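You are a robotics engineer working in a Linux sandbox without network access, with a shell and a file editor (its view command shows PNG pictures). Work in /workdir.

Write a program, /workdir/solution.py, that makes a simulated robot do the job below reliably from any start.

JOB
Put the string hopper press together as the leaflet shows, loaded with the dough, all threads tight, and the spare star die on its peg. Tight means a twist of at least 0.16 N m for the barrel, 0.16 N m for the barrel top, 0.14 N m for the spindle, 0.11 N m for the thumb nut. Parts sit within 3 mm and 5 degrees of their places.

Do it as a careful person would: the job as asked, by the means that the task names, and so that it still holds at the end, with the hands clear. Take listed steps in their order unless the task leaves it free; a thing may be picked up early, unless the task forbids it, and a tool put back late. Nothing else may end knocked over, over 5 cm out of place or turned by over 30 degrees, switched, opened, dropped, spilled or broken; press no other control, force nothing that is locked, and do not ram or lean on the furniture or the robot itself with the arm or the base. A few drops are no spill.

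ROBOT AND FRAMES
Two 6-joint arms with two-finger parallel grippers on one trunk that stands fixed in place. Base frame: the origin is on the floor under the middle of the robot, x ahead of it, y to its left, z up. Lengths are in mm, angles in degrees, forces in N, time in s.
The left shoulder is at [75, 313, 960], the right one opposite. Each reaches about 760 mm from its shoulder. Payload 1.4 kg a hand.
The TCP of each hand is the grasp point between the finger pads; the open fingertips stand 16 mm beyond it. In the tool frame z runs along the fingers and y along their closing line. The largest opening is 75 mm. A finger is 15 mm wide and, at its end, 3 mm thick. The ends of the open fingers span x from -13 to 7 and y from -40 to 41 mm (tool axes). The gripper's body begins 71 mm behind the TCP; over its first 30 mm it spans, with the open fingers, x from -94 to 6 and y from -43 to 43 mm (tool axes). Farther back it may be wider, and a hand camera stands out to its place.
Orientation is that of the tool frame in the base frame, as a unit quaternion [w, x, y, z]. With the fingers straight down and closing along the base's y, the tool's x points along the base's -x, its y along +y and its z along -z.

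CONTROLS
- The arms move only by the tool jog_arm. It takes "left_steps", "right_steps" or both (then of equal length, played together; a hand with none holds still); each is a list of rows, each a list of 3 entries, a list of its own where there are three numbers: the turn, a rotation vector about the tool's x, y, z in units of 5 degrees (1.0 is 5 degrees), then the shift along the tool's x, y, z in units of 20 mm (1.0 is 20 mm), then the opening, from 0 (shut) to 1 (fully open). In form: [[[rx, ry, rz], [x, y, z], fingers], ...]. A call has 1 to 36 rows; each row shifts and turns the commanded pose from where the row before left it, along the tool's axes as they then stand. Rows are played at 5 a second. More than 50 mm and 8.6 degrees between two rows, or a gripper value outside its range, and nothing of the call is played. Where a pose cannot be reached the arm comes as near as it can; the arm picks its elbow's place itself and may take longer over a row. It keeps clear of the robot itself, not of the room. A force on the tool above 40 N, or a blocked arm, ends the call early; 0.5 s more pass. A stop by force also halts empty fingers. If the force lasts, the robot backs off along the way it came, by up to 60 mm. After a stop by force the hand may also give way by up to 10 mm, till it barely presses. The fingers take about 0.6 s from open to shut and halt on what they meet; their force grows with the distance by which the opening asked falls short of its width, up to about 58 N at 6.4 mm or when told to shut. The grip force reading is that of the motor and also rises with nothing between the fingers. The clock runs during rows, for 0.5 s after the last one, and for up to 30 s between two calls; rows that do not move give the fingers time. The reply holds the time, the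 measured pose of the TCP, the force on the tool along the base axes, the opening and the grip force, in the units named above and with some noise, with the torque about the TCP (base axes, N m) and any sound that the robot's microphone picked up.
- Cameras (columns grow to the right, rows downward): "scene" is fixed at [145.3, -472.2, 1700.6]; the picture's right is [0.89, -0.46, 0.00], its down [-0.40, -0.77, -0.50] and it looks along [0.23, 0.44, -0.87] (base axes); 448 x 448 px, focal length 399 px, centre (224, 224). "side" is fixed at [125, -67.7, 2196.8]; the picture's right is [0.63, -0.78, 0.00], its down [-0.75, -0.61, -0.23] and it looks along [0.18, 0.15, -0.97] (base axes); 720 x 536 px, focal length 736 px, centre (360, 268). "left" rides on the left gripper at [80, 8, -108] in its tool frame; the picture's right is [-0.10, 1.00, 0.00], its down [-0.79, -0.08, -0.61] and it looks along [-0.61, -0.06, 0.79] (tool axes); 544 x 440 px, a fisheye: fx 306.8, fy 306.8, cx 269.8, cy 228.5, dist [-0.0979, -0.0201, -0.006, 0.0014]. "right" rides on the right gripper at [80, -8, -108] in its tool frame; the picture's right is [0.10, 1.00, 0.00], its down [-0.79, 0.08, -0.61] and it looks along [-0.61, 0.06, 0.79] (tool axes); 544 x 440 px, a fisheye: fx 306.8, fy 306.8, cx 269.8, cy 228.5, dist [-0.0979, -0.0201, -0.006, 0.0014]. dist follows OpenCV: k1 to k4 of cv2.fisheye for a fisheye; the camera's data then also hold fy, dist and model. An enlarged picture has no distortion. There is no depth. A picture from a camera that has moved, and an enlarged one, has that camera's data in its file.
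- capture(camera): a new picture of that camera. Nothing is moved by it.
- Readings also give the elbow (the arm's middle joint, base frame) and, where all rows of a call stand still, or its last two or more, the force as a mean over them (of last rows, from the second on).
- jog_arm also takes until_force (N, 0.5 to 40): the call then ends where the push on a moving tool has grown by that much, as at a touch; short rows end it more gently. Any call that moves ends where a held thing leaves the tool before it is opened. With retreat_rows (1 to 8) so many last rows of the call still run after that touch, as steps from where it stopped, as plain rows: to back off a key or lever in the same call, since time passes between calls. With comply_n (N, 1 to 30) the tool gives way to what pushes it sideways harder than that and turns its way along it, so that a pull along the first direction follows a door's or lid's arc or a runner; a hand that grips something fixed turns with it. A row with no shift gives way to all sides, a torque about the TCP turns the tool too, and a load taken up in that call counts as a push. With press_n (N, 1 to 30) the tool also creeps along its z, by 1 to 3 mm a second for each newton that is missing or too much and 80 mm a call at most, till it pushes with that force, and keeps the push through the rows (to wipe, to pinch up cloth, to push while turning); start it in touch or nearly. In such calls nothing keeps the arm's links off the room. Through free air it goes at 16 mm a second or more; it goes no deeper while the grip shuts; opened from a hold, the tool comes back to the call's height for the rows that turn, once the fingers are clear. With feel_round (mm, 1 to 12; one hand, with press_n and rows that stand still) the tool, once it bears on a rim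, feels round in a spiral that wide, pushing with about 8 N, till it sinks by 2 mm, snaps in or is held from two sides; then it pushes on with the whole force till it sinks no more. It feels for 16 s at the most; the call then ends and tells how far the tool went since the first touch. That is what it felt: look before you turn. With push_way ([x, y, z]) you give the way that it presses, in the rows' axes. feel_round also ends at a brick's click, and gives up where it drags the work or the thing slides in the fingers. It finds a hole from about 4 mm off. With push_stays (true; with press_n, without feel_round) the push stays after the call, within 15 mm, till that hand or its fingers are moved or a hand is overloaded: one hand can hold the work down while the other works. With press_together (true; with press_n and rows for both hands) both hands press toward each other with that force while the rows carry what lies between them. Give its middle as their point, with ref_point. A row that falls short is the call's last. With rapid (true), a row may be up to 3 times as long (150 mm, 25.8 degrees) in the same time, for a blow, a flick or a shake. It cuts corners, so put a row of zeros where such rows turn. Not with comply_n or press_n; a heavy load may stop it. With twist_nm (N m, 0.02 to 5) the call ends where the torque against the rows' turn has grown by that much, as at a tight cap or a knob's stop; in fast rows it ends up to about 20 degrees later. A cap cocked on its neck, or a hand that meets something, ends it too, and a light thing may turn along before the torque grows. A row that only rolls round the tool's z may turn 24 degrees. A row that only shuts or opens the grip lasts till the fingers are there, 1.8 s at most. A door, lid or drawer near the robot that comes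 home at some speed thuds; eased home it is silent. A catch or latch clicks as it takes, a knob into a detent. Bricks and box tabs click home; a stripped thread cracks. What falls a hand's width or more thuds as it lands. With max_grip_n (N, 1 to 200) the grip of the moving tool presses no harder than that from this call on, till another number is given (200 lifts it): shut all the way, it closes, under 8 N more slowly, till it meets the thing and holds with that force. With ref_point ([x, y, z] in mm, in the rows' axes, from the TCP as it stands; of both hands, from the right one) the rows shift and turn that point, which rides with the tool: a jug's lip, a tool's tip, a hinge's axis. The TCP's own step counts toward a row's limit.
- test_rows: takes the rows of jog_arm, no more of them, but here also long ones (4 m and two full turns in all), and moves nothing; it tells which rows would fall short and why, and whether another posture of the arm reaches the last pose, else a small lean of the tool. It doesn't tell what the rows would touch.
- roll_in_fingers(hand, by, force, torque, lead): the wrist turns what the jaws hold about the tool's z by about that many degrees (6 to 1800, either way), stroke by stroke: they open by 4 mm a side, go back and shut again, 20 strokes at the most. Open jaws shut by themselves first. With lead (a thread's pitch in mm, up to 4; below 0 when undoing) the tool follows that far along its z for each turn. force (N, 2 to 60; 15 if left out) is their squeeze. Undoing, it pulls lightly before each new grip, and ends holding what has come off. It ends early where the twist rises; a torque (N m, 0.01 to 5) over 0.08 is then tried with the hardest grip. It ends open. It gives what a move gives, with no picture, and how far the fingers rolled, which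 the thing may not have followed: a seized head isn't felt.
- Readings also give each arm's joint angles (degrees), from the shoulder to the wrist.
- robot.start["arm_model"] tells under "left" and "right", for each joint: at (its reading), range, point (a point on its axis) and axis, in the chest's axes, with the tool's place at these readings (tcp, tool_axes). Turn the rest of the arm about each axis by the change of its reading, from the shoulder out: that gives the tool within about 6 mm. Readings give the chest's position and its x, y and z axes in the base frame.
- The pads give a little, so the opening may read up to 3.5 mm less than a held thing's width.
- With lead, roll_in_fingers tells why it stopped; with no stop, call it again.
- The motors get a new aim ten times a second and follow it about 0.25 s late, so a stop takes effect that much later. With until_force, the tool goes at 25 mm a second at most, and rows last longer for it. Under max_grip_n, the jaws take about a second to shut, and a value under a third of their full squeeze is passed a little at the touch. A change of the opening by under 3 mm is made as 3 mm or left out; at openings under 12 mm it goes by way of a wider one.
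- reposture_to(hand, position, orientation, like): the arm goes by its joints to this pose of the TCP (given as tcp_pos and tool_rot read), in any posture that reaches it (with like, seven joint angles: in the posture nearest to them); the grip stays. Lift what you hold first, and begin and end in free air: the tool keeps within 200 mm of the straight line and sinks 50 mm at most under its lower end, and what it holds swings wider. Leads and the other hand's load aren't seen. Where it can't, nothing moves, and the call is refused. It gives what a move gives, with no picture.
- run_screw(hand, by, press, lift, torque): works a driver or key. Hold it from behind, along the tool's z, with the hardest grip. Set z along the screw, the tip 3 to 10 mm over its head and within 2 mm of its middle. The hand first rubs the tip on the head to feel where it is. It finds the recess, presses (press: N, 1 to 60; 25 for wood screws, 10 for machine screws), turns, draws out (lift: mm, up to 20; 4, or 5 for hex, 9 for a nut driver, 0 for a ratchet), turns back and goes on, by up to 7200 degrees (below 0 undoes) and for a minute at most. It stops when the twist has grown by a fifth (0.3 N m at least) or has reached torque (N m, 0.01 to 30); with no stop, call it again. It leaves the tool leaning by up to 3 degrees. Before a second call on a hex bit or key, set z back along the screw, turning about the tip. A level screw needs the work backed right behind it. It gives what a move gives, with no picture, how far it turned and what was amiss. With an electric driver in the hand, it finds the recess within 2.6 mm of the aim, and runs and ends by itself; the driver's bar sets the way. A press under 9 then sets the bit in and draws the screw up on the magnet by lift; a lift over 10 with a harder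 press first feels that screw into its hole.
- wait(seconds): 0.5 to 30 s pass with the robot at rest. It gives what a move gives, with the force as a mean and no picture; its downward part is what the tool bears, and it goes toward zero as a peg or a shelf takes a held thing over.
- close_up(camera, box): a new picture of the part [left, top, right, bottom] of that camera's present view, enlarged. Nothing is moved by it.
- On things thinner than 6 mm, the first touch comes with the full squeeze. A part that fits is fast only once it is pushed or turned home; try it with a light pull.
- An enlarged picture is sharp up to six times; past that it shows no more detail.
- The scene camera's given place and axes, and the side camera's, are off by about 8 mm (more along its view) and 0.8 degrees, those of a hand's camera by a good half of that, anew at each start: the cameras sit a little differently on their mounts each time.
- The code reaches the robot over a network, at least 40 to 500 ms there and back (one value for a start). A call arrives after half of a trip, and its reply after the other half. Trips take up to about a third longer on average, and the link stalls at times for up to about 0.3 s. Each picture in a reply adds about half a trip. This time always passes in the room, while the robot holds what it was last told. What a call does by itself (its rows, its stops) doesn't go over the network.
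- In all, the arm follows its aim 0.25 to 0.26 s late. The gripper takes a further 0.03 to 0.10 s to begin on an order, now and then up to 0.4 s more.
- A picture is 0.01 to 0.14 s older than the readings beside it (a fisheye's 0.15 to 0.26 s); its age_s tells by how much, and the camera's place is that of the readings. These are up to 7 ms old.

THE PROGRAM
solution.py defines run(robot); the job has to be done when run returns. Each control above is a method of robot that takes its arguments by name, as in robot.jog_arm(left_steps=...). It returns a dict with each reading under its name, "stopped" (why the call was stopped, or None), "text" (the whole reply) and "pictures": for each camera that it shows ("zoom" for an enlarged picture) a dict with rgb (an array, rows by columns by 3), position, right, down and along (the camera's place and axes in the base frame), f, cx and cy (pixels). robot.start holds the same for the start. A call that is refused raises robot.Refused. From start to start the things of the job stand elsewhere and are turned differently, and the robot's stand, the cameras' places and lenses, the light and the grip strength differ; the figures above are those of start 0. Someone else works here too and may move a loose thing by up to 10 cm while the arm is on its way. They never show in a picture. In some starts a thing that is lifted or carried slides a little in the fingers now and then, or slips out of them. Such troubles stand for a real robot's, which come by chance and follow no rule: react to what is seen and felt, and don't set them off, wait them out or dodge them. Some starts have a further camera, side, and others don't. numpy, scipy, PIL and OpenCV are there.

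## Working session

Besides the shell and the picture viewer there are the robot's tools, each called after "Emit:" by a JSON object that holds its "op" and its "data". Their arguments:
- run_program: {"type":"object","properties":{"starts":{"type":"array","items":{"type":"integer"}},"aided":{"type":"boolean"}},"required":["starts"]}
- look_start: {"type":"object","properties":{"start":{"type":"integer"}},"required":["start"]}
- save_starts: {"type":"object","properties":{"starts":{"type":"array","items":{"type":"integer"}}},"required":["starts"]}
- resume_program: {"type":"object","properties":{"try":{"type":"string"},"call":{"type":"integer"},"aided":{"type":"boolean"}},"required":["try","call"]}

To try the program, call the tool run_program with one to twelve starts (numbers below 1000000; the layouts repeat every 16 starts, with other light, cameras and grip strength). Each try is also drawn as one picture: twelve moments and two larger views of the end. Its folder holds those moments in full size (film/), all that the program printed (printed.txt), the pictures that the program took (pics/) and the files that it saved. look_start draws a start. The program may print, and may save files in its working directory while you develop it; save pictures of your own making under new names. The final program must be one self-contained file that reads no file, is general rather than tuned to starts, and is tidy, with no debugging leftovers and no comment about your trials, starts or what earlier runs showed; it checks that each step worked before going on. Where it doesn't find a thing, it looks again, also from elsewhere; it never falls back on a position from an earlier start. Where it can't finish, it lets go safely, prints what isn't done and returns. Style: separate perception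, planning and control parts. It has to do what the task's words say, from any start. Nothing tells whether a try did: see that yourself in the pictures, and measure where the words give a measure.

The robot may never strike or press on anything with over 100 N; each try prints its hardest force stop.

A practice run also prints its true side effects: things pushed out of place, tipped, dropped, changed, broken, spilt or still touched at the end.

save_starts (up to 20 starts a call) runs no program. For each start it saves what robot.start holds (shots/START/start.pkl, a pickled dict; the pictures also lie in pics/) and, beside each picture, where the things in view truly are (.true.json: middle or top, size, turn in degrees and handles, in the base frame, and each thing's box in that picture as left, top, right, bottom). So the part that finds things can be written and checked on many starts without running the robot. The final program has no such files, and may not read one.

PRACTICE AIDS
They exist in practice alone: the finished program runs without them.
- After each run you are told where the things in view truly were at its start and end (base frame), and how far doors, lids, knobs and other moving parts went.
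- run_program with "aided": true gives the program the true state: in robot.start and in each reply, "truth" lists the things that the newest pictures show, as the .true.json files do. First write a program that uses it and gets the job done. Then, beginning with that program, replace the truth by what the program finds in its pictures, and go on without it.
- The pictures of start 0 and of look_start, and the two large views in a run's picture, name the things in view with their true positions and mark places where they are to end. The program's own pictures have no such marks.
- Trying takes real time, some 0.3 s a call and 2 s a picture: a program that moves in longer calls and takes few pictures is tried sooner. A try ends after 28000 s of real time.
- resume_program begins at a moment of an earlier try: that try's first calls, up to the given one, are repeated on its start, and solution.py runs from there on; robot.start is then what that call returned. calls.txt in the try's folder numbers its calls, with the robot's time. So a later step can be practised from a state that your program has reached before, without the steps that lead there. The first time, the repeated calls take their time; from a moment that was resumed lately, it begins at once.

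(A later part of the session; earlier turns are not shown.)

```bash
cd /workdir; cat src/50_arm.py; cat dev/hooks.py | head -120
```

```text
# ======================================================================
# Control: one arm with its hand and camera
# ======================================================================

ROW_SHIFT, ROW_TURN, MOST_ROWS = 48.0, 8.4, 36
# The joints trail their orders: by their friction (degrees), and by their load (N m a degree).
FRICTION = np.array([0.3, 0.75, 0.6, 0.45, 0.4, 0.38])
STIFFNESS = np.array([1.4, 1.4, 1.4, 0.175, 0.175, 0.175])
SHOULDER, WRIST = 1, [3, 4]
JOINT_PACE = 6.0        # degrees a row that a joint can keep up with
WARNINGS = ("out of reach", "leant on something")
JOINT_NOISE, TOOL_NOISE = 0.04, np.array([0.07, 0.07, 0.07, 0.06, 0.06, 0.06])


def tool_reading(reply, side):
    w, x, y, z = reply[f"{side}_tool_rot"]
    return pose(reply[f"{side}_tcp_pos"], Rotation.from_quat((x, y, z, w)).as_matrix())


def check(stopped):
    if stopped:
        raise Trouble(f"a move was stopped: {stopped}")


class Arm:
    """Drives an arm by joint angles as they read, and knows where that puts its hand."""

    def __init__(self, robot, side, reckoner):
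        self.robot, self.side, self.reckoner = robot, side, reckoner
        self.chain = reckoner.chains[side]
        self.lens = robot.start["pictures"][side]
        self.mount = inverse(tool_reading(robot.start, side)) @ camera_pose(self.lens)
        self.given_eye = self.mount[:3, 3]
        self.joints = self.read_joints(robot.start)
        self.order = self.joints.copy()
        self.gap = self.asked_gap = min(robot.start[f"{side}_finger_gap"], FULL_GAP)
        self.play, self.twist, self.squeeze = np.zeros(6), 0.0, 0.0
        self.bias = np.zeros(6)                 # the lead that the joints need near this posture
        self.held = self.grip = None            # the part in the hand, and how it is gripped
        self.first_hold = self.hold = None      # its pose in tool axes, as taken and as last seen
        self.source = None                      # the place, bearing and tilt for setting it down
        self.taken_at = None                    # the tool's pose as the fingers closed on it
        self.mishaps = 0                        # how often it has failed to go in since

    # Where the hand is

    def read_joints(self, reply):
        """The joint angles, made finer by the reading of the tool's pose."""
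        joints = np.array(reply[f"{self.side}_joint angles"], float)[self.chain.used]
        tool, rates, _ = self.chain.forward(joints)
        miss = difference(tool_reading(reply, self.side), tool)
        spread = rates @ rates.T + np.diag(TOOL_NOISE / JOINT_NOISE) ** 2
        return joints + rates.T @ np.linalg.solve(spread, miss)

    def forward(self, joints):
        return self.reckoner.forward(self.side, joints, self.play)

    @property
    def tool(self):
        return self.forward(self.joints)[0]

    @property
    def foot(self):
        return self.chain.points[0]

    def load(self):
        """The held part where it is now."""
        return Group(held_shapes(self.held, round(self.gap, 1)), self.tool @ self.hold)

    def lead(self, joints, force=(0, 0, 0)):
        """How far the orders must lead the joints to bear the held part and to exert a force."""
        levers = np.degrees(self.chain.forward(joints)[1][:3]) / 1000
        weight = self.held.weight if self.held else 0.0
        return (force + UP * weight) @ levers / STIFFNESS + self.bias

    @property
    def ease(self):
        """The orders under which the joints stay where they are, with no strain."""
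        return self.joints + self.lead(self.joints)

    def ways_since(self, joints):
        """Which way each joint has moved from these angles, if it has."""
        return np.sign(self.joints - joints) * (np.abs(self.joints - joints) > 0.2)

    def learn_bias(self, ways):
        """Learns from how far the joints, having gone these ways, rest short of their orders."""
        surplus = self.order - self.ease - 0.85 * FRICTION * np.sign(ways)
        self.bias = np.clip(self.bias + 0.25 * surplus * np.abs(ways), -1.2, 1.2)

    # Its camera

    def place_view(self, view):
        view.pose = self.tool @ self.mount
        view.screens = [Group(hand_shapes(self.gap), self.tool)]
        if self.held:
            view.screens.append(self.load())
        return view

    def frame(self, points):
        """The box in the camera's picture that takes in these points, if enlarging it pays."""
        lens = View(self.lens, self.tool @ self.mount)
        size = (lens.width, lens.height)
        pixels = np.clip(lens.project(points), 0, size)
        half = max(np.ptp(pixels, axis=0).max() / 2, 45)
        middle = (pixels.min(0) + pixels.max(0)) / 2
        if half < 150 and norm(middle - lens.centre) + half < 270:
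            return [int(c) for c in np.clip([middle - half, middle + half], 0, size).ravel()]
        return None

    def look(self, points=None):
        """The camera's whole picture, or an enlarged one of these points, with the arm at rest."""
        for _ in range(3):
            corners = None if points is None else self.frame(points)
            if corners:
                view = View(self.robot.close_up(camera=self.side, box=corners)["pictures"]["zoom"])
            else:
                view = View(self.robot.capture(camera=self.side)["pictures"][self.side])
            if norm(apply(self.chain.forward(self.joints)[0], self.given_eye) - view.eye) < 2.5:
                break
            before = self.joints
            self.note(self.robot.wait(seconds=0.5))
            if np.abs(self.joints - before).max() < 0.1:
                break
        return self.place_view(view)

    # Its motions

    def rows_between(self, last, order):
        """The rows from one joint order to the next, each after the order that it ends at."""
        step = inverse(self.chain.forward(last)[0]) @ self.chain.forward(order)[0]
        turn, shift = rotation_vector(step), step[:3, 3]
        if norm(shift) > ROW_SHIFT or norm(turn) > ROW_TURN:
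            middle = (last + order) / 2
            return self.rows_between(last, middle) + self.rows_between(middle, order)
        return [(order, [(turn / 5).tolist(), (shift / 20).tolist(), self.asked_gap / FULL_GAP])]

    def send(self, orders, rest=2, **options):
        """Plays joint orders, a row each, and then rests. Returns why it was stopped, if so."""
        orders = np.clip([*orders, *[orders[-1]] * rest], self.chain.low + 3, self.chain.high - 3)
        rows = [row for last, order in zip([self.order, *orders], orders)
                for row in self.rows_between(last, order)]
        while rows:
            batch, rows = rows[:MOST_ROWS], rows[MOST_ROWS:]
            steps = {f"{self.side}_steps": [row for _, row in batch]}
            reply = self.robot.jog_arm(**steps, **options)
            self.order = batch[-1][0]
            self.note(reply)
            if reply["stopped"]:
                self.order = self.joints.copy()
            stopped = reply["stopped"] or next((w for w in WARNINGS if w in reply["text"]), None)
            if stopped:
                self.renew_order()
                return stopped
        return None

    def renew_order(self):
        """Sets the robot's aim to where the arm is.

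        Rows only change the aim, so it is known less well after a stop or after many of them.
        """
        order = self.ease
        tool = self.chain.forward(order)[0]
        x, y, z, w = Rotation.from_matrix(tool[:3, :3]).as_quat()
        like = np.zeros(7)
        like[self.chain.used] = order
        with suppress(self.robot.Refused):
            reply = self.robot.reposture_to(hand=self.side, position=tool[:3, 3].tolist(),
                                            orientation=[w, x, y, z], like=like.tolist())
            self.order = order
            self.note(reply)

    def note(self, reply):
        before, self.joints = self.joints, self.read_joints(reply)
        self.gap = reply[f"{self.side}_finger_gap"]
        self.squeeze = reply[f"{self.side}_grip_force"]
        self.twist = reply[f"{self.side}_moment"][2]
        moved = self.joints - before
        pull = np.tanh((self.order - self.ease) / 0.15)
        self.play += (pull - self.play) * ramp(np.abs(moved), 0.1, 0.4)
        self.bias *= np.exp(-np.abs(moved).max() / 40)
        self.reckoner.note_motion(self.side, np.abs(moved).max())

    def follow(self, path, speed=35.0, turning=7.0):
        """Goes through these joint angles, leading the joints by what friction holds back.

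        speed and turning are the most for one row.
        """
        path = np.array([self.joints, *path])
        tools = [self.chain.forward(joints)[0] for joints in path]
        steps = np.array([difference(b, a) for a, b in zip(tools, tools[1:])])
        lengths = np.max([np.linalg.norm(steps[:, :3], axis=1) / speed,
                          np.linalg.norm(steps[:, 3:], axis=1) / turning,
                          np.abs(np.diff(path, axis=0)).max(1) / JOINT_PACE], 0) + 1e-6
        ends = np.r_[0, np.cumsum(lengths)]
        count = int(ends[-1]) + 3
        pace = np.minimum(np.minimum(np.arange(count) + 1, count - np.arange(count)), 3)
        marks = np.cumsum(pace) / pace.sum() * ends[-1]
        legs = np.diff(path, axis=0)[np.clip(np.searchsorted(ends, marks) - 1, 0, len(steps) - 1)]
        ways = np.tanh(legs / 0.4)
        stations = np.array([np.interp(marks, ends, column) for column in path.T]).T
        leads = np.array([self.lead(joints) for joints in stations])
        check(self.send(stations + leads + FRICTION * ways))
        self.learn_bias(ways[-1])

    def pull(self, path, force):
        """Drags what is gripped through these joint angles; force is a first guess of the drag.

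        Ends early if the thing begins to creep out of the fingers.
        """
        strain = self.lead(self.joints, force) + FRICTION * np.tanh((path[0] - self.joints) / 0.4)
        widest = self.gap
        for joints in path:
            stopped = self.send(np.linspace(self.order, joints + strain, 3)[1:], rest=1)
            widest = max(widest, self.gap)
            if stopped or self.gap < widest - 0.9:
                break
            strain = strain + 0.6 * (joints - self.joints)
        self.send(np.linspace(self.order, self.ease, 4)[1:])

    def relax(self):
        """Takes the strain off the joints, so that they stay where they are."""
        if self.gap > self.asked_gap + 2:
            self.send([self.ease], rest=0)
        else:
            self.renew_order()

    def miss(self, goal, tip):
        """The twist that brings a point of the hand (tool axes) to where a goal pose puts it."""
        tool = self.tool
        return carry_twist(tool[:3, 3], apply(tool, tip)) @ difference(goal, tool)

    def rates(self, tip):
        """The twist of a point of the hand (tool axes) for a degree of each joint."""
        tool, rates = self.forward(self.joints)[:2]
        return carry_twist(tool[:3, 3], apply(tool, tip)) @ rates

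    def correction(self, goal, tip, across, height, lean):
        """The change of as few joints as will bring a point of the hand near enough to its goal."""
        miss, rates, change = self.miss(goal, tip), self.rates(tip), np.zeros(6)
        if norm(miss[:2]) > 5 + across or abs(miss[2]) > 4 + height or norm(miss[3:]) > lean:
            change = np.linalg.solve(rates, miss)
        elif abs(miss[2]) > height:
            change[[SHOULDER, *WRIST]] = np.linalg.solve(rates[:3, [SHOULDER, *WRIST]], miss[:3])
        elif norm(miss[:2]) > across:
            change[WRIST] = np.linalg.solve(rates[:2, WRIST], miss[:2])
        return change / max(np.abs(change).max() / JOINT_PACE, 1)

    def settle(self, goal, tip, across=0.5, height=1.5, lean=1.5, rounds=12):
        """Brings a point of the hand to its goal in small steps.

        A joint that sticks is led further each time.
        """
        extra, last = np.zeros(6), np.ones(6)
        for count in range(rounds + 1):
            change = self.correction(goal, tip, across, height, lean)
            if count == rounds or not change.any():
                break
            way = np.sign(change) * (np.abs(change) > 0.15 * min(across, 1))
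            extra, before = extra * (way == last), self.joints
            order = self.ease + change * np.abs(way) + way * (0.7 * FRICTION + extra)
            check(self.send([np.where((way == 0) & (last == 0), self.order, order)], rest=1))
            self.learn_bias(self.ways_since(before))
            stuck = np.abs(self.joints - before) < 0.5 * np.abs(change)
            extra, last = (extra + np.maximum(0.3 * FRICTION, 0.15)) * stuck, way
        if count:
            before = self.joints
            self.relax()
            self.learn_bias(self.ways_since(before))

    def sinking(self, tip):
        """How a point of the hand moves for a millimetre's descent by the shoulder alone, and
        the degrees which that takes."""
        way = self.rates(tip)[:3, SHOULDER]
        return way / -way[2], 1 / -way[2]

    def sink(self, depth):
        """Lowers the hand by the shoulder alone: the other joints stick, so it stays in line."""
        turn = depth * self.sinking(FINGERTIP)[1]
        first, last = self.ease, self.ease
        last[SHOULDER] += turn + np.sign(turn) * FRICTION[SHOULDER]
        return self.send(np.linspace(first, last, 2 + int(norm(last - first) / 0.25)))

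    def swing(self, tools, push=0.0, **options):
        """Goes through poses that lie a row apart, bearing down with a force."""
        path = [self.joints]
        for tool in tools:
            path.append(reach(self, tool, path[-1], margin=0.5))
            if path[-1] is None:
                raise Trouble("a pose is out of reach")
        ways = np.tanh(np.diff(path[1:], axis=0) / 0.4)
        return self.send([joints + self.lead(joints, -UP * push) + FRICTION * way
                          for joints, way in zip(path[2:], ways)], **options)

    def set_gap(self, gap, squeeze=None):
        self.asked_gap = float(np.clip(gap, 0, FULL_GAP))
        self.send([self.order], **({"max_grip_n": squeeze} if squeeze else {}))

    def close(self, grip):
        """Closes the fingers on a part. Tells if they feel it.

        If they squeeze a soft part too hard, they open at once and close anew.
        """
        self.grip = grip
        for _ in range(4):
            self.set_gap(grip.width - grip.bite, grip.squeeze)
            if grip.denting is None or self.stays_under(grip.denting):
                return self.feels()
            self.set_gap(grip.opening)
        return False

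    def stays_under(self, force):
        """Whether the grip presses with less than a force, now and a moment later."""
        if self.squeeze < force:
            self.note(self.robot.wait(seconds=0.5))
        return self.squeeze < force

    def take_hold(self, kind, frame):
        """Notes that the fingers have closed on a part at this pose, which centres it."""
        frame = inverse(self.tool) @ frame
        axis = unit(frame[:3, 2] * (1, 0, 1))
        hold = pose(frame[:3, 3], np.c_[np.cross((0, 1, 0), axis), (0, 1, 0), axis])
        hold[1, 3] = 0
        self.held, self.hold, self.first_hold = kind, hold, hold
        self.taken_at, self.mishaps = self.tool, 0

    def feels(self):
        return self.asked_gap + 3.5 < self.gap < self.grip.width + 2.5


# ---------------- dev hooks (never part of the final program)
import pickle,time,os,traceback,json
RAW=open('raw.log','w',buffering=1)
np.set_printoptions(precision=2,suppress=True,linewidth=170)
LOG=open('dev.log','w',buffering=1);CALLS=[0];PIC=[0];T0=time.time();LAST={};SAVE_RAW=False
def log(*a): print('[%d]'%CALLS[0],*a,file=LOG)
def say(*a): log(*a);print(*a)
class Counting:
    def __init__(s,robot): s._r=robot;s.start=robot.start;s.Refused=robot.Refused
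    def __getattr__(s,n):
        f=getattr(s._r,n)
        def g(**k):
            r=f(**k);CALLS[0]+=1;LAST[n]=r
            for t in r.get('truth',[]) if isinstance(r.get('truth'),list) else []: LAST['T'+t['name']]=t
            extra=[l for l in r['text'].split('\n') if not l.startswith(('clock','left_','right_','chest','left joints','right joints','truth'))]
            if n not in('capture','close_up') and (r.get('stopped') or extra): log('TEXT',n,r.get('stopped'),extra)
            return r
        return g
def overlay(view,bodies):
    im=view.rgb[...,::-1].copy()
    for b in bodies:
        o=Outline(view,b,[x for x in [*view.screens,*bodies] if x is not b])
        if len(o)<1: continue
        _,px,n=o.place();way,w=o.offsets(3)
        for p,a,b in zip(px,way,w):
            cv2.circle(im,tuple(np.round(p*16).astype(int)),12,(255,255,0) if b>0 and abs(a)<1.5 else (255,0,255),-1,cv2.LINE_AA,4)
    return im[::-1,::-1].copy()
_fit=fit_edges
def fit_edges(view,expected,spread,obstacles=(),slide=0.0,reach=8.0,start=None):
    r=_fit(view,expected,spread,obstacles,slide,reach,start)
    import sys
    who=sys._getframe(1).f_code.co_name
    if who=='fit': who=sys._getframe(2).f_code.co_name
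    if who!='search':
        if not hasattr(view,'n'): view.n=CALLS[0];view.drawn=[]
        view.drawn=[d for d in view.drawn if d[0]!=who]+[(who,Group(expected.shapes,r.pose))]
        sc=view.screens;view.screens=sc[:1];im=overlay(view,[d[1] for d in view.drawn]);view.screens=sc
        cv2.imwrite('v%04d.jpg'%view.n,im.astype(np.uint8),[1,92])
        log('fit',who,'sup %.2f'%r.support,'d',difference(r.pose,expected.pose),'sd',np.diag(r.covariance)**.5)
    return r
_note=Arm.note
def note(s,reply):
    j0=s.joints;_note(s,reply);import sys
    f=sys._getframe(2);who=f.f_code.co_name+'<'+f.f_back.f_code.co_name
    if sys._getframe(1).f_code.co_name=='look':
        who='LOOK'
    log(s.side[0],who,'t%.0f'%reply['clock'],'tip',apply(s.tool,FINGERTIP).round(1),'lag',s.order-s.ease,'mv',s.joints-j0,'b',s.bias.round(1),'gap',s.gap,reply[s.side+'_grip_force'],'f',np.array(reply.get(s.side+'_mean force',reply[s.side+'_contact_force'])).round(1),'m',reply[s.side+'_moment'])
    RAW.write(json.dumps([CALLS[0],s.side,who,reply[s.side+'_joint angles'],reply[s.side+'_tcp_pos'],reply[s.side+'_tool_rot'],s.order.round(3).tolist(),s.joints.round(3).tolist()])+'\n')
Arm.note=note
KINDS={k.name:k for k in (STAND,*PARTS)}
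ARMKEYS=('grip','first_hold','mount','joints','order','gap','asked_gap','play','hold','lens','source','taken_at','mishaps','bias')
def dump(job,name):
    w=job.world;r=w.reckoner
    d=dict(calls=CALLS[0],homes={k.name:v for k,v in w.homes.items()},sightings=[(x.kind.name,x.pose,x.score) for x in w.sightings],trust={k.name:v for k,v in w.trust.items()},working=job.working.side,middle=job.middle,berth=job.berth,parked=[a.side for a in job.parked],rk=(r.errors,r.covariance,r.stand),fitted={k.name:v for k,v in w.fitted.items()},loose={k.name:v for k,v in w.loose.items()},bare=w.bare,
      arms={h:({k:(a.grip and vars(a.grip)) if k=='grip' else getattr(a,k) for k in ARMKEYS},a.held and a.held.name) for h,a in job.arms.items()},start={k:v for k,v in job.robot.start.items() if k!='truth'})
    pickle.dump(d,open(name+'.pkl','wb'));log('CHECKPOINT',name,CALLS[0],'real %.0fs'%(time.time()-T0))
def restore(robot,path):
    d=pickle.load(open(path,'rb'));robot=Counting(robot);robot.start=d['start'];job=Job(robot);w=job.world;r=w.reckoner;CALLS[0]=d['calls']
    r.errors,r.covariance,r.stand=d['rk'];w.fitted={KINDS[k]:v for k,v in d['fitted'].items()};w.loose={KINDS[k]:v for k,v in d['loose'].items()};w.bare=d['bare']
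    w.trust={k:d.get('trust',{}).get(k.name,.6) for k in PARTS}
    w.sightings=[Sighting(KINDS[k],p,c) for k,p,c in d.get('sightings',())]
    job.working=job.arms[d.get('working','right')];job.middle=d.get('middle',0);job.berth=d.get('berth',r.stand[:3,3]);job.parked={job.arms[s] for s in d.get('parked',())}
    for h,(a,held) in d['arms'].items():
        for k,v in a.items():
            if k in ARMKEYS: setattr(job.arms[h],k,v)
        job.arms[h].held=held and KINDS[held];job.arms[h].grip=Grip(**a['grip']) if a.get('grip') else held and KINDS[held].grip
    w.homes={KINDS[k]:v for k,v in d.get('homes',{}).items()}
    return job
TRUE={'stand':'press stand','dough':'dough roll'}
def true(kind):
    t=LAST.get('T'+TRUE.get(kind.name,kind.name));return t and (t['centre'],t['foot_top_z'],t['yaw'],t['tilt'])
def guarded(f):
    def run(robot):
        try: f(robot)
        except Exception: say(*[f"{f.name}:{f.lineno}" for f in traceback.extract_tb(__import__("sys").exc_info()[2])],traceback.format_exc().splitlines()[-1][:200])
    return run
def rel(kind):
    t=true(kind);s=true(STAND)
    if not t or not s: return 'no truth'
    ring=np.array(s[0][:2])+25*heading(s[2])[:2];seat=ring+kind.seat[0]*heading(s[2])[:2]
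    return 'off %s z %d yaw %d tilt %d stand %s %d'%((np.array(t[0][:2])-seat).round(),t[1][0]-720,wrap(t[2]-s[2]),t[3],ring.round(),s[2])
_look=Arm.look;_place=Arm.place_view;JOB=[];RECS=open('looks.pkl','wb')
def record(s,v):
    if not JOB: return
    w=JOB[0].world
    pickle.dump(dict(n=CALLS[0],side=s.side,f=v.f,centre=v.centre,position=list(v.read),pose=v.pose,tool=s.tool,gap=s.gap,held=s.held and s.held.name,hold=s.hold,stand=w.stand,
      fitted={k.name:x for k,x in w.fitted.items()},loose={k.name:x for k,x in w.loose.items()},truth={k[1:]:t for k,t in LAST.items() if k[0]=='T'}),RECS);RECS.flush()
_vinit=View.__init__
def vinit(s,picture,frame=None): _vinit(s,picture,frame);s.read=picture['position']
View.__init__=vinit
def place(s,v): _place(s,v);record(s,v);return v
Arm.place_view=place
_jinit=Job.__init__
def jinit(s,robot): _jinit(s,robot);JOB[:]=[s]
Job.__init__=jinit
def watch(name):
    f=getattr(Job,name)
    def g(s,*a,**k):
        kind=next((x for x in a if isinstance(x,Kind)),None) or next((x.held for x in a if isinstance(x,Arm)),None)
        try: r=f(s,*a,**k)
        except Trouble as t:
            log('TROUBLE',name,kind and kind.name,t,kind and true(kind));raise
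        log('WATCH',name,kind and kind.name,'est z %.1f'%s.world.fitted[kind][2,3] if kind in s.world.fitted else '',kind and rel(kind),r if isinstance(r,(bool,float)) else '')
        if name in('fit','prepare','draw_stand_near','take','place'): dump(s,'cp%04d_%s_%s'%(CALLS[0],name,kind.name.split()[-1] if kind else ''))
        return r
    setattr(Job,name,g)
for _n in ('prepare','draw_stand_near','locate','take','bring','put_in','start_thread','place','confirm','see_thread','tighten','screw_home','fit','step_back','put_back','drag_stand','learn_arm','nudge_die','fetch_stand_back'): watch(_n)
_fp=World.find_parts
def fp(s,v,u=None):
    _fp(s,v,u);log('CLAIMS',*['%s %.2f(%d)'%(k.name,s.trust[k],norm(f[:2,3]-true(k)[0][:2]) if true(k) else -1) for k,f in s.loose.items()])
World.find_parts=fp
_ex=World.examine
def ex(s,v,k,u=None):
    _ex(s,v,k,u);f=s.loose.get(k)
    log('CLAIMS examine',k.name,f is not None and '%.2f lean %d bearing %d at %s'%(s.trust[k],norm(lean_of(f)),bearing(f[:3,2]),footing(k,f).round()),true(k))
    if f is not None: cv2.imwrite('v%04d.jpg'%CALLS[0],overlay(v,[Group(k.shapes,f)]))
World.examine=ex
_run=run
```

```bash
cd /workdir; cat src/00_head.py src/10_geometry.py src/20_models.py
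```

```text
"""Puts the string hopper press together as its leaflet shows.

Lengths are in mm, angles in degrees, forces in N. Poses are 4 x 4 matrices; a twist is a
shift followed by a rotation vector, both along the base axes.
"""

from contextlib import suppress
from copy import copy
from dataclasses import dataclass, replace
from functools import cache, cached_property
from itertools import product

import cv2
import numpy as np
from scipy.optimize import LinearConstraint, milp
from scipy.spatial import ConvexHull, QhullError
from scipy.spatial.transform import Rotation


class Trouble(Exception):
    """A step did not work out."""


# What the calculations raise if a picture or a reading makes no sense.
MISREADINGS = (ValueError, QhullError, cv2.error)


# ======================================================================
# Geometry
# ======================================================================

UP = np.array([0.0, 0.0, 1.0])


def unit(v):
    v = np.asarray(v, float)
    return v / np.maximum(np.linalg.norm(v, axis=-1, keepdims=True), 1e-12)


def norm(v):
    return float(np.linalg.norm(v))


def wrap(angle, period=360.0):
    return (angle + period / 2) % period - period / 2


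def rotation(vector):
    """Rotation matrix of a rotation vector in degrees."""
    return cv2.Rodrigues(np.radians(np.asarray(vector, float)))[0]


def rotation_vector(matrix):
    return Rotation.from_matrix(matrix[:3, :3]).as_rotvec(degrees=True)


def pose(position=(0, 0, 0), turn=(0, 0, 0)):
    """4 x 4 pose from a position and a rotation matrix or vector."""
    turn = np.asarray(turn, float)
    result = np.eye(4)
    result[:3, :3] = turn if turn.ndim == 2 else rotation(turn)
    result[:3, 3] = position
    return result


def upright(x, y, z, yaw=0.0):
    return pose((x, y, z), (0, 0, yaw))


def inverse(frame):
    return pose(-frame[:3, :3].T @ frame[:3, 3], frame[:3, :3].T)


def apply(frame, points):
    return np.asarray(points, float) @ frame[:3, :3].T + frame[:3, 3]


def shifted(frame, shift):
    return pose(frame[:3, 3] + shift, frame[:3, :3])


def turned(frame, turn, pivot):
    """The frame turned by a rotation vector (base axes) about a point."""
    matrix = rotation(turn)
    return pose(pivot + matrix @ (frame[:3, 3] - pivot), matrix @ frame[:3, :3])


def nudged(frame, twist):
    """The frame shifted by twist[:3] and turned by twist[3:] about its origin."""
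    return pose(frame[:3, 3] + twist[:3], rotation(twist[3:]) @ frame[:3, :3])


def difference(frame, reference):
    """The twist for which nudged(reference, twist) is the frame."""
    return np.r_[frame[:3, 3] - reference[:3, 3],
                 rotation_vector(frame[:3, :3] @ reference[:3, :3].T)]


def carry_twist(origin, point):
    """The matrix that turns a twist about the origin into the same motion told about the point."""
    matrix = np.eye(6)
    matrix[:3, 3:] = np.radians(np.cross(np.eye(3), point - origin)).T
    return matrix


def yaw_of(frame):
    return np.degrees(np.arctan2(frame[1, 0], frame[0, 0]))


def lean_of(frame):
    """Rotation vector that takes the vertical to the frame's z axis."""
    axis = np.cross(UP, frame[:3, 2])
    return unit(axis) * np.degrees(np.arctan2(norm(axis), frame[2, 2]))


def heading(angle):
    return np.array([np.cos(np.radians(angle)), np.sin(np.radians(angle)), 0.0])


def circles(*radii):
    """Points on level circles round the origin."""
    return np.array([r * heading(angle) for r in radii for angle in range(0, 360, 10)])


def bearing(vector):
    return np.degrees(np.arctan2(vector[1], vector[0]))


def spaced(length, step):
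    count = max(1, int(round(length / step)))
    return (np.arange(count) + 0.5) / count


class Turned:
    """A solid of revolution; its profile (r, z) runs counter-clockwise round the material."""

    def __init__(self, profile, frame=None, plain=()):
        self.profile = np.array(profile, float)
        self.frame = np.eye(4) if frame is None else frame
        self.back = inverse(self.frame)
        self.rims = [p for i, p in enumerate(self.profile) if p[0] > 0 and i not in plain]
        self.walls = [(a, b) for a, b in zip(self.profile, np.roll(self.profile, -1, 0))
                      if a[0] + b[0] > 0]

    def edges(self, eye, step):
        """Points and tangents of the rims and of the outline as seen from the eye."""
        eye = apply(self.back, eye)
        points, tangents = [np.zeros((0, 3))], [np.zeros((0, 3))]
        for r, z in self.rims:
            angle = 2 * np.pi * spaced(2 * np.pi * r, min(step, r))
            cos, sin = np.cos(angle), np.sin(angle)
            points.append(np.c_[r * cos, r * sin, np.full_like(cos, z)])
            tangents.append(np.c_[-sin, cos, 0 * cos])
        for (r0, z0), (r1, z1) in self.walls:
            if z1 - z0 < step:
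                continue
            cosine = (r0 + (r0 - r1) * (z0 - eye[2]) / (z1 - z0)) / max(norm(eye[:2]), 1e-6)
            for side in (-1, 1) if abs(cosine) < 1 else ():
                out = heading(bearing(eye) + side * np.degrees(np.arccos(cosine)))
                a, b = out * r0 + UP * z0, out * r1 + UP * z1
                points.append(a + np.outer(spaced(norm(b - a), step), b - a))
                tangents.append(np.tile(unit(b - a), (len(points[-1]), 1)))
        return apply(self.frame, np.vstack(points)), np.vstack(tangents) @ self.frame[:3, :3].T

    def hides(self, points, eye):
        """Which of the points have this solid between them and the eye."""
        p = apply(self.back, points)
        sight = apply(self.back, eye) - p
        reach = np.linalg.norm(sight, axis=1)
        d = sight / reach[:, None]
        d[np.abs(d[:, 2]) < 1e-9, 2] = 1e-9
        hidden = np.zeros(len(p), bool)
        for (r0, z0), (r1, z1) in self.walls:
            if abs(z1 - z0) < 1e-6:
                t = (z0 - p[:, 2]) / d[:, 2]
                r = np.hypot(p[:, 0] + t * d[:, 0], p[:, 1] + t * d[:, 1])
                hidden |= (t > 0.3) & (t < reach) & (r > min(r0, r1)) & (r < max(r0, r1) - 0.01)
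                continue
            slope = (r1 - r0) / (z1 - z0)
            r = r0 - 0.02 * np.sign(z1 - z0) + slope * (p[:, 2] - z0)
            a = d[:, 0] ** 2 + d[:, 1] ** 2 - (slope * d[:, 2]) ** 2 + 1e-12
            b = p[:, 0] * d[:, 0] + p[:, 1] * d[:, 1] - r * slope * d[:, 2]
            square = b * b - a * (p[:, 0] ** 2 + p[:, 1] ** 2 - r * r)
            for sign in (-1, 1):
                t = (-b + sign * np.sqrt(np.maximum(square, 0))) / a
                z = p[:, 2] + t * d[:, 2]
                hidden |= ((square > 0) & (t > 0.3) & (t < reach)
                           & (z > min(z0, z1)) & (z < max(z0, z1)))
        return hidden

    def distance(self, points):
        """How far the points lie outside the solid (negative inside)."""
        p = apply(self.back, points)
        flat = np.c_[np.hypot(p[:, 0], p[:, 1]), p[:, 2]]
        nearest, inside = np.full(len(p), np.inf), np.zeros(len(p), bool)
        for a, b in self.walls:
            share = np.clip((flat - a) @ (b - a) / ((b - a) @ (b - a)), 0, 1)
            nearest = np.minimum(nearest, np.hypot(*(flat - a - np.outer(share, b - a)).T))
            if a[1] != b[1]:
                share = (flat[:, 1] - a[1]) / (b[1] - a[1])
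                inside ^= (((flat[:, 1] >= a[1]) != (flat[:, 1] >= b[1]))
                           & (flat[:, 0] < a[0] + share * (b[0] - a[0])))
        return np.where(inside, -nearest, nearest)

    def hulls(self):
        """Corners of convex pieces whose pictures together make up the solid's picture."""
        ring = np.array([heading(angle) for angle in range(0, 360, 15)])
        return [apply(self.frame, np.vstack([ring * r + UP * z for r, z in (a, b)]))
                for a, b in self.walls if b[1] > a[1]]


class Block:
    """The convex hull of some corners. Its edges are its outline and its sharp creases.

    seams are heights at which it goes on in another block, without an edge.
    """

    def __init__(self, corners, crease=40.0, seams=()):
        self.corners = np.array(corners, float)
        hull = ConvexHull(self.corners)
        self.planes = hull.equations
        pairs = [(f, g, np.delete(hull.simplices[f], k))
                 for f, row in enumerate(hull.neighbors) for k, g in enumerate(row) if g > f]
        pairs = [pair for pair in pairs
                 if not any((self.corners[pair[2], 2] == z).all() for z in seams)]
        self.faces = np.array([pair[:2] for pair in pairs])
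        self.ends = self.corners[np.array([pair[2] for pair in pairs])]
        normals = self.planes[self.faces, :3]
        self.sharp = (normals[:, 0] * normals[:, 1]).sum(1) < np.cos(np.radians(crease))

    def edges(self, eye, step):
        facing = (self.planes @ np.r_[eye, 1] > 0)[self.faces].sum(1)
        points, tangents = [np.zeros((0, 3))], [np.zeros((0, 3))]
        for a, b in self.ends[(facing == 1) | ((facing == 2) & self.sharp)]:
            if norm(b - a) > 0.4 * step:
                points.append(a + np.outer(spaced(norm(b - a), step), b - a))
                tangents.append(np.tile(unit(b - a), (len(points[-1]), 1)))
        return np.vstack(points), np.vstack(tangents)

    def hides(self, points, eye):
        start = points @ self.planes[:, :3].T + self.planes[:, 3] + 0.05
        rate = (eye - points) @ self.planes[:, :3].T
        t = -start / np.where(np.abs(rate) < 1e-9, 1e-9, rate)
        enter = np.where(rate < 0, t, 0).max(1)
        leave = np.where(rate >= 0, t, 1).min(1)
        return enter < leave

    def distance(self, points):
        return (points @ self.planes[:, :3].T + self.planes[:, 3]).max(1)

    def hulls(self):
        return [self.corners]


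class Lines:
    """Edges that belong to no solid of their own: a closed line through some corners."""

    def __init__(self, corners):
        self.corners = np.array(corners, float)

    def edges(self, eye, step):
        pairs = list(zip(self.corners, np.roll(self.corners, -1, 0)))
        points = [a + np.outer(spaced(norm(b - a), step), b - a) for a, b in pairs]
        tangents = [np.tile(unit(b - a), (len(p), 1)) for (a, b), p in zip(pairs, points)]
        return np.vstack(points), np.vstack(tangents)

    def hides(self, points, eye):
        return np.zeros(len(points), bool)

    def distance(self, points):
        return np.full(len(points), np.inf)

    def hulls(self):
        return []


class Group:
    """Shapes that stand together at some pose. Those of a blank group show no edges."""

    def __init__(self, shapes, frame=None, blank=False):
        self.shapes, self.blank = shapes, blank
        self.pose = np.eye(4) if frame is None else frame.copy()

    @property
    def position(self):
        return self.pose[:3, 3]

    def edges(self, eye, step):
        eye = apply(inverse(self.pose), eye)
        parts = [(np.zeros((0, 3)),) * 2]
        parts += [shape.edges(eye, step) for shape in self.shapes if not self.blank]
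        points, tangents = map(np.vstack, zip(*parts))
        return apply(self.pose, points), tangents @ self.pose[:3, :3].T

    def hides(self, points, eye):
        back = inverse(self.pose)
        points, eye = apply(back, points), apply(back, eye)
        hidden = np.zeros(len(points), bool)
        for shape in self.shapes:
            if not hidden.all():
                hidden[~hidden] = shape.hides(points[~hidden], eye)
        return hidden

    def distance(self, points):
        points = apply(inverse(self.pose), points)
        return np.min([np.full(len(points), np.inf),
                       *(shape.distance(points) for shape in self.shapes)], 0)

    def hulls(self):
        return [apply(self.pose, hull) for shape in self.shapes for hull in shape.hulls()]


def disc(radius, low, high):
    return Turned([(0, low), (radius, low), (radius, high), (0, high)])


def rod(a, b, radius):
    a, b = np.array(a, float), np.array(b, float)
    z = unit(b - a)
    x = unit(np.cross(z, [0.3, 1.0, 0.1]))
    profile = [(0, 0), (radius, 0), (radius, norm(b - a)), (0, norm(b - a))]
    return Turned(profile, pose(a, np.c_[x, np.cross(z, x), z]), plain=(1, 2))


def slab(x, y, z, length, width, radius, pieces=6):
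    """Corners of a level rectangle with rounded corners."""
    corners = []
    for quarter, (sx, sy) in enumerate(((1, 1), (-1, 1), (-1, -1), (1, -1))):
        centre = np.array([x + sx * (length / 2 - radius), y + sy * (width / 2 - radius), z])
        angles = np.linspace(0, 90, pieces + 1) if radius else [0]
        corners += [centre + radius * heading(90 * quarter + a) for a in angles]
    return corners


def box(x, y, z):
    """The block between these ranges along the three axes."""
    return Block([(a, b, c) for a in x for b in y for c in z])


# ======================================================================
# The kit and the robot. Each part has its own frame, with z up from its underside.
# ======================================================================

FULL_GAP = 75.0
PLATE = (-25.0, 183.6, 135.6, 30.0)     # middle along x, length, width, corner radius
PEG_X = -89.1                           # the stand's frame lies on the axis of its ring
RING_WIDTH, RING_TOP = 54.0, 82.0
TRAY_FLOOR = 4.0
SQUARE_MOUTH = 241.5                    # the handle's height when it meets the spindle's square


@dataclass
class Grip:
    """How the fingers hold a part."""

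    width: float                # the part's width there,
    height: float               # the height of the fingertips on it,
    leeway: float = 2.0         # and how far that may be off
    squeeze: float = 40.0
    bite: float = 9.0           # how much less than the width the fingers are asked for
    floor: float = 0.0          # the height of what lies under the fingertips
    denting: float = None       # the force from which a soft part keeps a dent
    along: float = 0.0          # how far along the part's x it is gripped
    roll: float = 0.0           # how far the hand leans sideways, to reach farther

    @property
    def opening(self):
        return min(self.width + 22, FULL_GAP)

    def height_at(self, tilt):
        """The fingertips' height with the hand tilted, so that their low corners stay clear."""
        return max(self.height, self.floor + 1 + 6 * np.sin(np.radians(tilt)))


@dataclass(eq=False)
class Kind:
    """What is known of a part beforehand."""

    name: str
    shapes: list
    colours: tuple              # the colour classes that it shows
    height: float
    radius: float
    grip: Grip                  # for carrying it
    twirl: Grip = None          # for turning it down its thread
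    waist: Grip = None          # for taking it when it has fallen over
    ends: tuple = ()            # for moving it if there is no room at its usual grip
    leans: tuple = ()           # the angles at which it may come to rest after a fall
    tilt: float = 10.0          # the tilt of the hand that suits it best
    weight: float = 0.0
    period: float = 0.0         # the turn after which it looks the same; 0 if it is round
    rest: float = TRAY_FLOOR    # the height over the table at which it waits
    holder: tuple = ()          # shapes that stay behind when it is taken
    patch: tuple = ()           # the shapes that show its colour, if not all do
    pierced: bool = None        # whether the middle of its top is a hole, if that tells it apart
    seat: tuple = (0, 0, 0)     # its place in the stand's frame
    mouth: float = 0.0          # the height of its underside when it first meets the press,
    play: float = 0.8           # how far aside it may be there,
    release: float = 0.0        # and the height at which it is let go or its thread begins
    rocking: float = 3.5        # how far it may lean in its seat
    pitch: float = 0.0
    tight: float = 0.0          # the twist in N m that it needs


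def stand_shapes():
    x, length, width, corner = PLATE
    levels = ((2.0, 1.4), (3.4, 0.0), (10.3, 0.0), (11.7, 1.4))
    plate = [c for z, cut in levels
             for c in slab(x, 0, z, length - 2 * cut, width - 2 * cut, corner - cut)]
    shapes = [
        Block(plate, crease=60),
        Turned([(20.4, 61), (36.03, 61), (36.03, 70), (27.02, 70), (27.02, 81.15), (26.4, 82),
                (24.8, 82), (24.1, 81.3), (24.1, 79), (20.4, 79), (20.4, 70)], plain=(5, 7)),
        Turned([(0, 11.7), (13, 11.7), (13, 19.8), (2.7, 19.8), (2.7, 27.8), (1.45, 29.9),
                (0, 29.9)], pose((PEG_X, 0, 0)))]
    for out in map(heading, (0, 120, 240)):
        shapes += [rod(out * 55.85 + UP * 18, out * 54.4 + UP * 38, 4.2),
                   rod(out * 52.6 + UP * 46, out * 38.7 + UP * 60, 4.2),
                   Turned([(0, 11.7), (7.9, 11.7), (5.95, 16.7), (0, 16.7)], pose(out * 56.1))]
    return shapes


def handle_shapes():
    shapes = [box((-11, 11), (-10.8, 10.8), (0, 7.7))]
    shapes += [Lines(slab(0, 0, z, 9.9, 9.9, 0)) for z in (0, 7.7)]
    rounding = [(3.9 * (1 - np.sin(a)), 3.9 * (1 - np.cos(a))) for a in np.radians((0, 30, 60, 90))]
    for side in (-1, 1):
        wood = [c for rise, cut in rounding for z in (rise, 15 - rise)
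                for c in slab(41 * side, 0, z, 42 - 2 * cut, 17.8 - 2 * cut, 3.9 - cut, 3)]
        shapes += [Block(wood, crease=89), box((11 * side, 20 * side), (-7, 7), (1.2, 6.7))]
    return shapes


STAND = Kind(
    "stand", stand_shapes(), ("red", "brass"), RING_TOP, 130, Grip(RING_WIDTH, 76.5, squeeze=50),
    period=360, rest=0)
STAR_DIE = Kind(
    "star die", [disc(23.5, 0, 3)], ("pale",), 3, 23.5, Grip(47, -2.5, 1.5, 20, floor=-10),
    leans=(22,), weight=0.3, rest=14, pierced=True, seat=(PEG_X, 0, 19.8), mouth=29.9, release=21)
BRASS_DIE = Kind(
    "brass die", [disc(23.5, 0.45, 2.55)], ("brass",), 3, 23.5, Grip(47, -1.3, 1, 20, floor=-10),
    leans=(22,), tilt=0, weight=0.3, rest=14, seat=(0, 0, 79), mouth=82, release=82, rocking=1.8)
BARREL = Kind(
    "barrel",
    [Turned([(27.5, 0), (30.55, 0), (30.55, 15.1), (26.5, 18.4), (26.5, 80.8), (25.2, 82),
             (22.45, 82), (22.45, 12), (27.5, 12)], plain=(5,))],
    ("brass",), 82, 31, Grip(53.2, 52, 4), Grip(53.2, 52, 4), waist=Grip(53.2, 46), leans=(93.5,),
    weight=3.3, seat=(0, 0, 70), mouth=82, release=76, pitch=2, tight=0.16)
DOUGH = Kind(
    "dough",
    [Turned([(0, 0), (18.7, 0), (20.7, 2), (20.7, 51), (18.7, 54), (0, 54)], plain=(1, 3))],
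    ("pale",), 54, 20.7, Grip(41.4, 41, 3.5, squeeze=1.8, bite=41.4, denting=6.5),
    waist=Grip(41.4, 27, squeeze=1.8, bite=41.4, denting=6.5), leans=(90,),
    weight=0.8, pierced=False, seat=(0, 0, 82), mouth=152, release=125)
PISTON = Kind(
    "piston",
    [Turned([(0, 0), (20.1, 0), (21.5, 1.4), (21.5, 8), (8, 8), (8, 24), (0, 24)], plain=(1,))],
    ("steel",), 24, 21.5, Grip(16, 13, 2.5, 30, floor=8), waist=Grip(43, 4.7), leans=(130,),
    weight=0.5, pierced=False, seat=(0, 0, 136), mouth=152, release=138)
TOP = Kind(
    "barrel top",
    [Turned([(27, 0), (30, 0), (30, 20), (26, 24), (11, 24), (11, 36), (6.5, 36), (5.3, 34.8),
             (5.3, 10), (27, 10)], plain=(7, 8, 9))],
    ("brass",), 36, 30, Grip(22, 27, 1.5, 45, floor=24.5), Grip(60, 7, 2.5),
    waist=Grip(60, 10), leans=(90, 141, 180),
    weight=1.8, seat=(0, 0, 142), mouth=152, release=148, pitch=2, tight=0.16)
SPINDLE = Kind(
    "spindle",
    [Turned([(0, 0), (3.7, 0), (4.95, 1.3), (4.95, 60), (11.95, 60), (11.95, 72), (2.92, 72),
             (2.92, 89), (2, 90.3), (0, 90.3)], plain=(1, 3, 6, 7)),
     Block([*slab(0, 0, 72, 8.56, 8.56, 0.6, 1), *slab(0, 0, 78.9, 8.56, 8.56, 0.6, 1),
            *slab(0, 0, 79.5, 7.36, 7.36, 0)], crease=30)],
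    ("steel",), 90, 12, Grip(24, 60), Grip(24, 60, squeeze=55), waist=Grip(24, 66), leans=(83,),
    weight=0.8, period=90, holder=(Turned([(6.2, 0), (11, 0), (11, 22), (6.2, 22)]),),
    patch=(Turned([(0, 70), (12, 70), (12, 72), (4, 72), (3, 90), (0, 90)]),),
    seat=(0, 0, 162), mouth=178, play=1.4, release=174, pitch=3, tight=0.14)
HANDLE = Kind(
    "cross handle", handle_shapes(), ("wood", "pale"), 15, 63, Grip(21.6, 2, 1.2),
    waist=Grip(21.6, 2.5, 1.5, bite=21.6),
    ends=[Grip(17.8, 4 + abs(roll) / 6, 1.5, along=x, roll=roll)
          for roll in (0, -18, 18) for x in (-41, 41)],
    leans=(180,), weight=0.6, period=180, seat=(0, 0, 234), mouth=252.3, release=235.5)
NUT = Kind(
    "thumb nut", [Turned([(0, 0), (11, 0), (11, 20), (6, 24), (0, 24)])],
    ("brass",), 24, 11, Grip(22, 14, 1.5, 45), Grip(22, 13, 1.5, 60),
    waist=Grip(22, 10), leans=(90,),
    weight=0.5, seat=(0, 0, 242), mouth=252.3, release=248, pitch=1, tight=0.11)
PARTS = (STAR_DIE, BRASS_DIE, BARREL, DOUGH, PISTON, TOP, SPINDLE, HANDLE, NUT)


def has_fallen(frame):
    return frame[2, 2] < 0.7


def footing(kind, frame):
    """The point under a part's middle at the height of its lowest corner."""
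    corners = np.vstack(Group(kind.shapes, frame).hulls())
    return np.r_[(corners.min(0) + corners.max(0))[:2] / 2, corners[:, 2].min()]


@cache
def held_shapes(kind, gap):
    """A part's shapes between fingers that close along its y. The dough gives in the grip."""
    if kind is not DOUGH:
        return kind.shapes
    squash = np.clip(gap / kind.grip.width, 0.7, 1)
    ring = np.array([heading(angle) for angle in np.arange(0, 360, 7.5)]) * (1, squash, 0)
    corners = np.vstack([ring * r + UP * z for r, z in kind.shapes[0].profile if r])
    return [Block(corners, crease=30)]


FINGERTIP = np.array([0.6, 0.0, 16.0])      # the middle between the fingers' ends, in tool axes
FINGER_FRONT = 6.55
# Cuts through a finger: z, back edge inside and outside, thickness in front and at the back.
FINGER_CUTS = ((16.0, -5.3, -5.3, 2.96, 2.96), (-10.65, -28.1, -28.1, 7.14, 7.04),
               (-32.0, -42.7, -48.7, 15.6, 14.65), (-50.0, -96.0, -96.0, 23.0, 18.0),
               (-60.0, -96.0, -96.0, 23.0, 18.0))
# Balls (x, y, z, radius) round the gripper's body, its camera and the wrist.
HAND_BALLS = np.array([(x, y, -80, 22) for x in (-80, -45, -10) for y in (-42, -14, 14, 42)]
                      + [(88, y, -120, 26) for y in (-12, 12)] + [(45, 0, -135, 28)]
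                      + [(-44, 0, z, 48) for z in (-130, -170, -210, -240)], float)
TRUNK = box((-80, 160), (-390, 390), (0, 900))      # with the shelf that the arms stand on


def finger_cut(index, gap, side):
    z, inner_back, outer_back, front, back = FINGER_CUTS[index]
    y = gap / 2 + 0.0246 * (FINGERTIP[2] - z)
    return np.array([(FINGER_FRONT, side * y, z), (inner_back, side * y, z),
                     (outer_back, side * (y + back), z), (FINGER_FRONT, side * (y + front), z)])


def hand_shapes(gap):
    """The gripper as its camera sees it; only the fingers' ends are modelled closely."""
    seams = [cut[0] for cut in FINGER_CUTS[1:]]
    pieces = [[Block(np.vstack([finger_cut(i + end, gap, side) for end in (0, 1)]), 170, seams)
               for side in (-1, 1)] for i in range(len(FINGER_CUTS) - 1)]
    body = box((-100, 12), (-66, 66), (-200, -56))
    return [*pieces[0], *pieces[1], Group([*pieces[2], *pieces[3], body], blank=True)]


@cache
def hand_balls(gap):
    """Balls (x, y, z, radius) that cover the hand's surface, in tool axes."""
    points = []
    for side in (-1, 1):
        for i, rows in enumerate((6, 3, 3)):
            for share in np.arange(rows + (i == 2)) / rows:
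                cut = (1 - share) * finger_cut(i, gap, side) + share * finger_cut(i + 1, gap, side)
                for a, b in (cut[:2], cut[2:]):
                    points += list(np.linspace(a, b, 2 + int(norm(a - b) / 9)))
    return np.vstack([np.c_[points, np.zeros(len(points))], HAND_BALLS])
```

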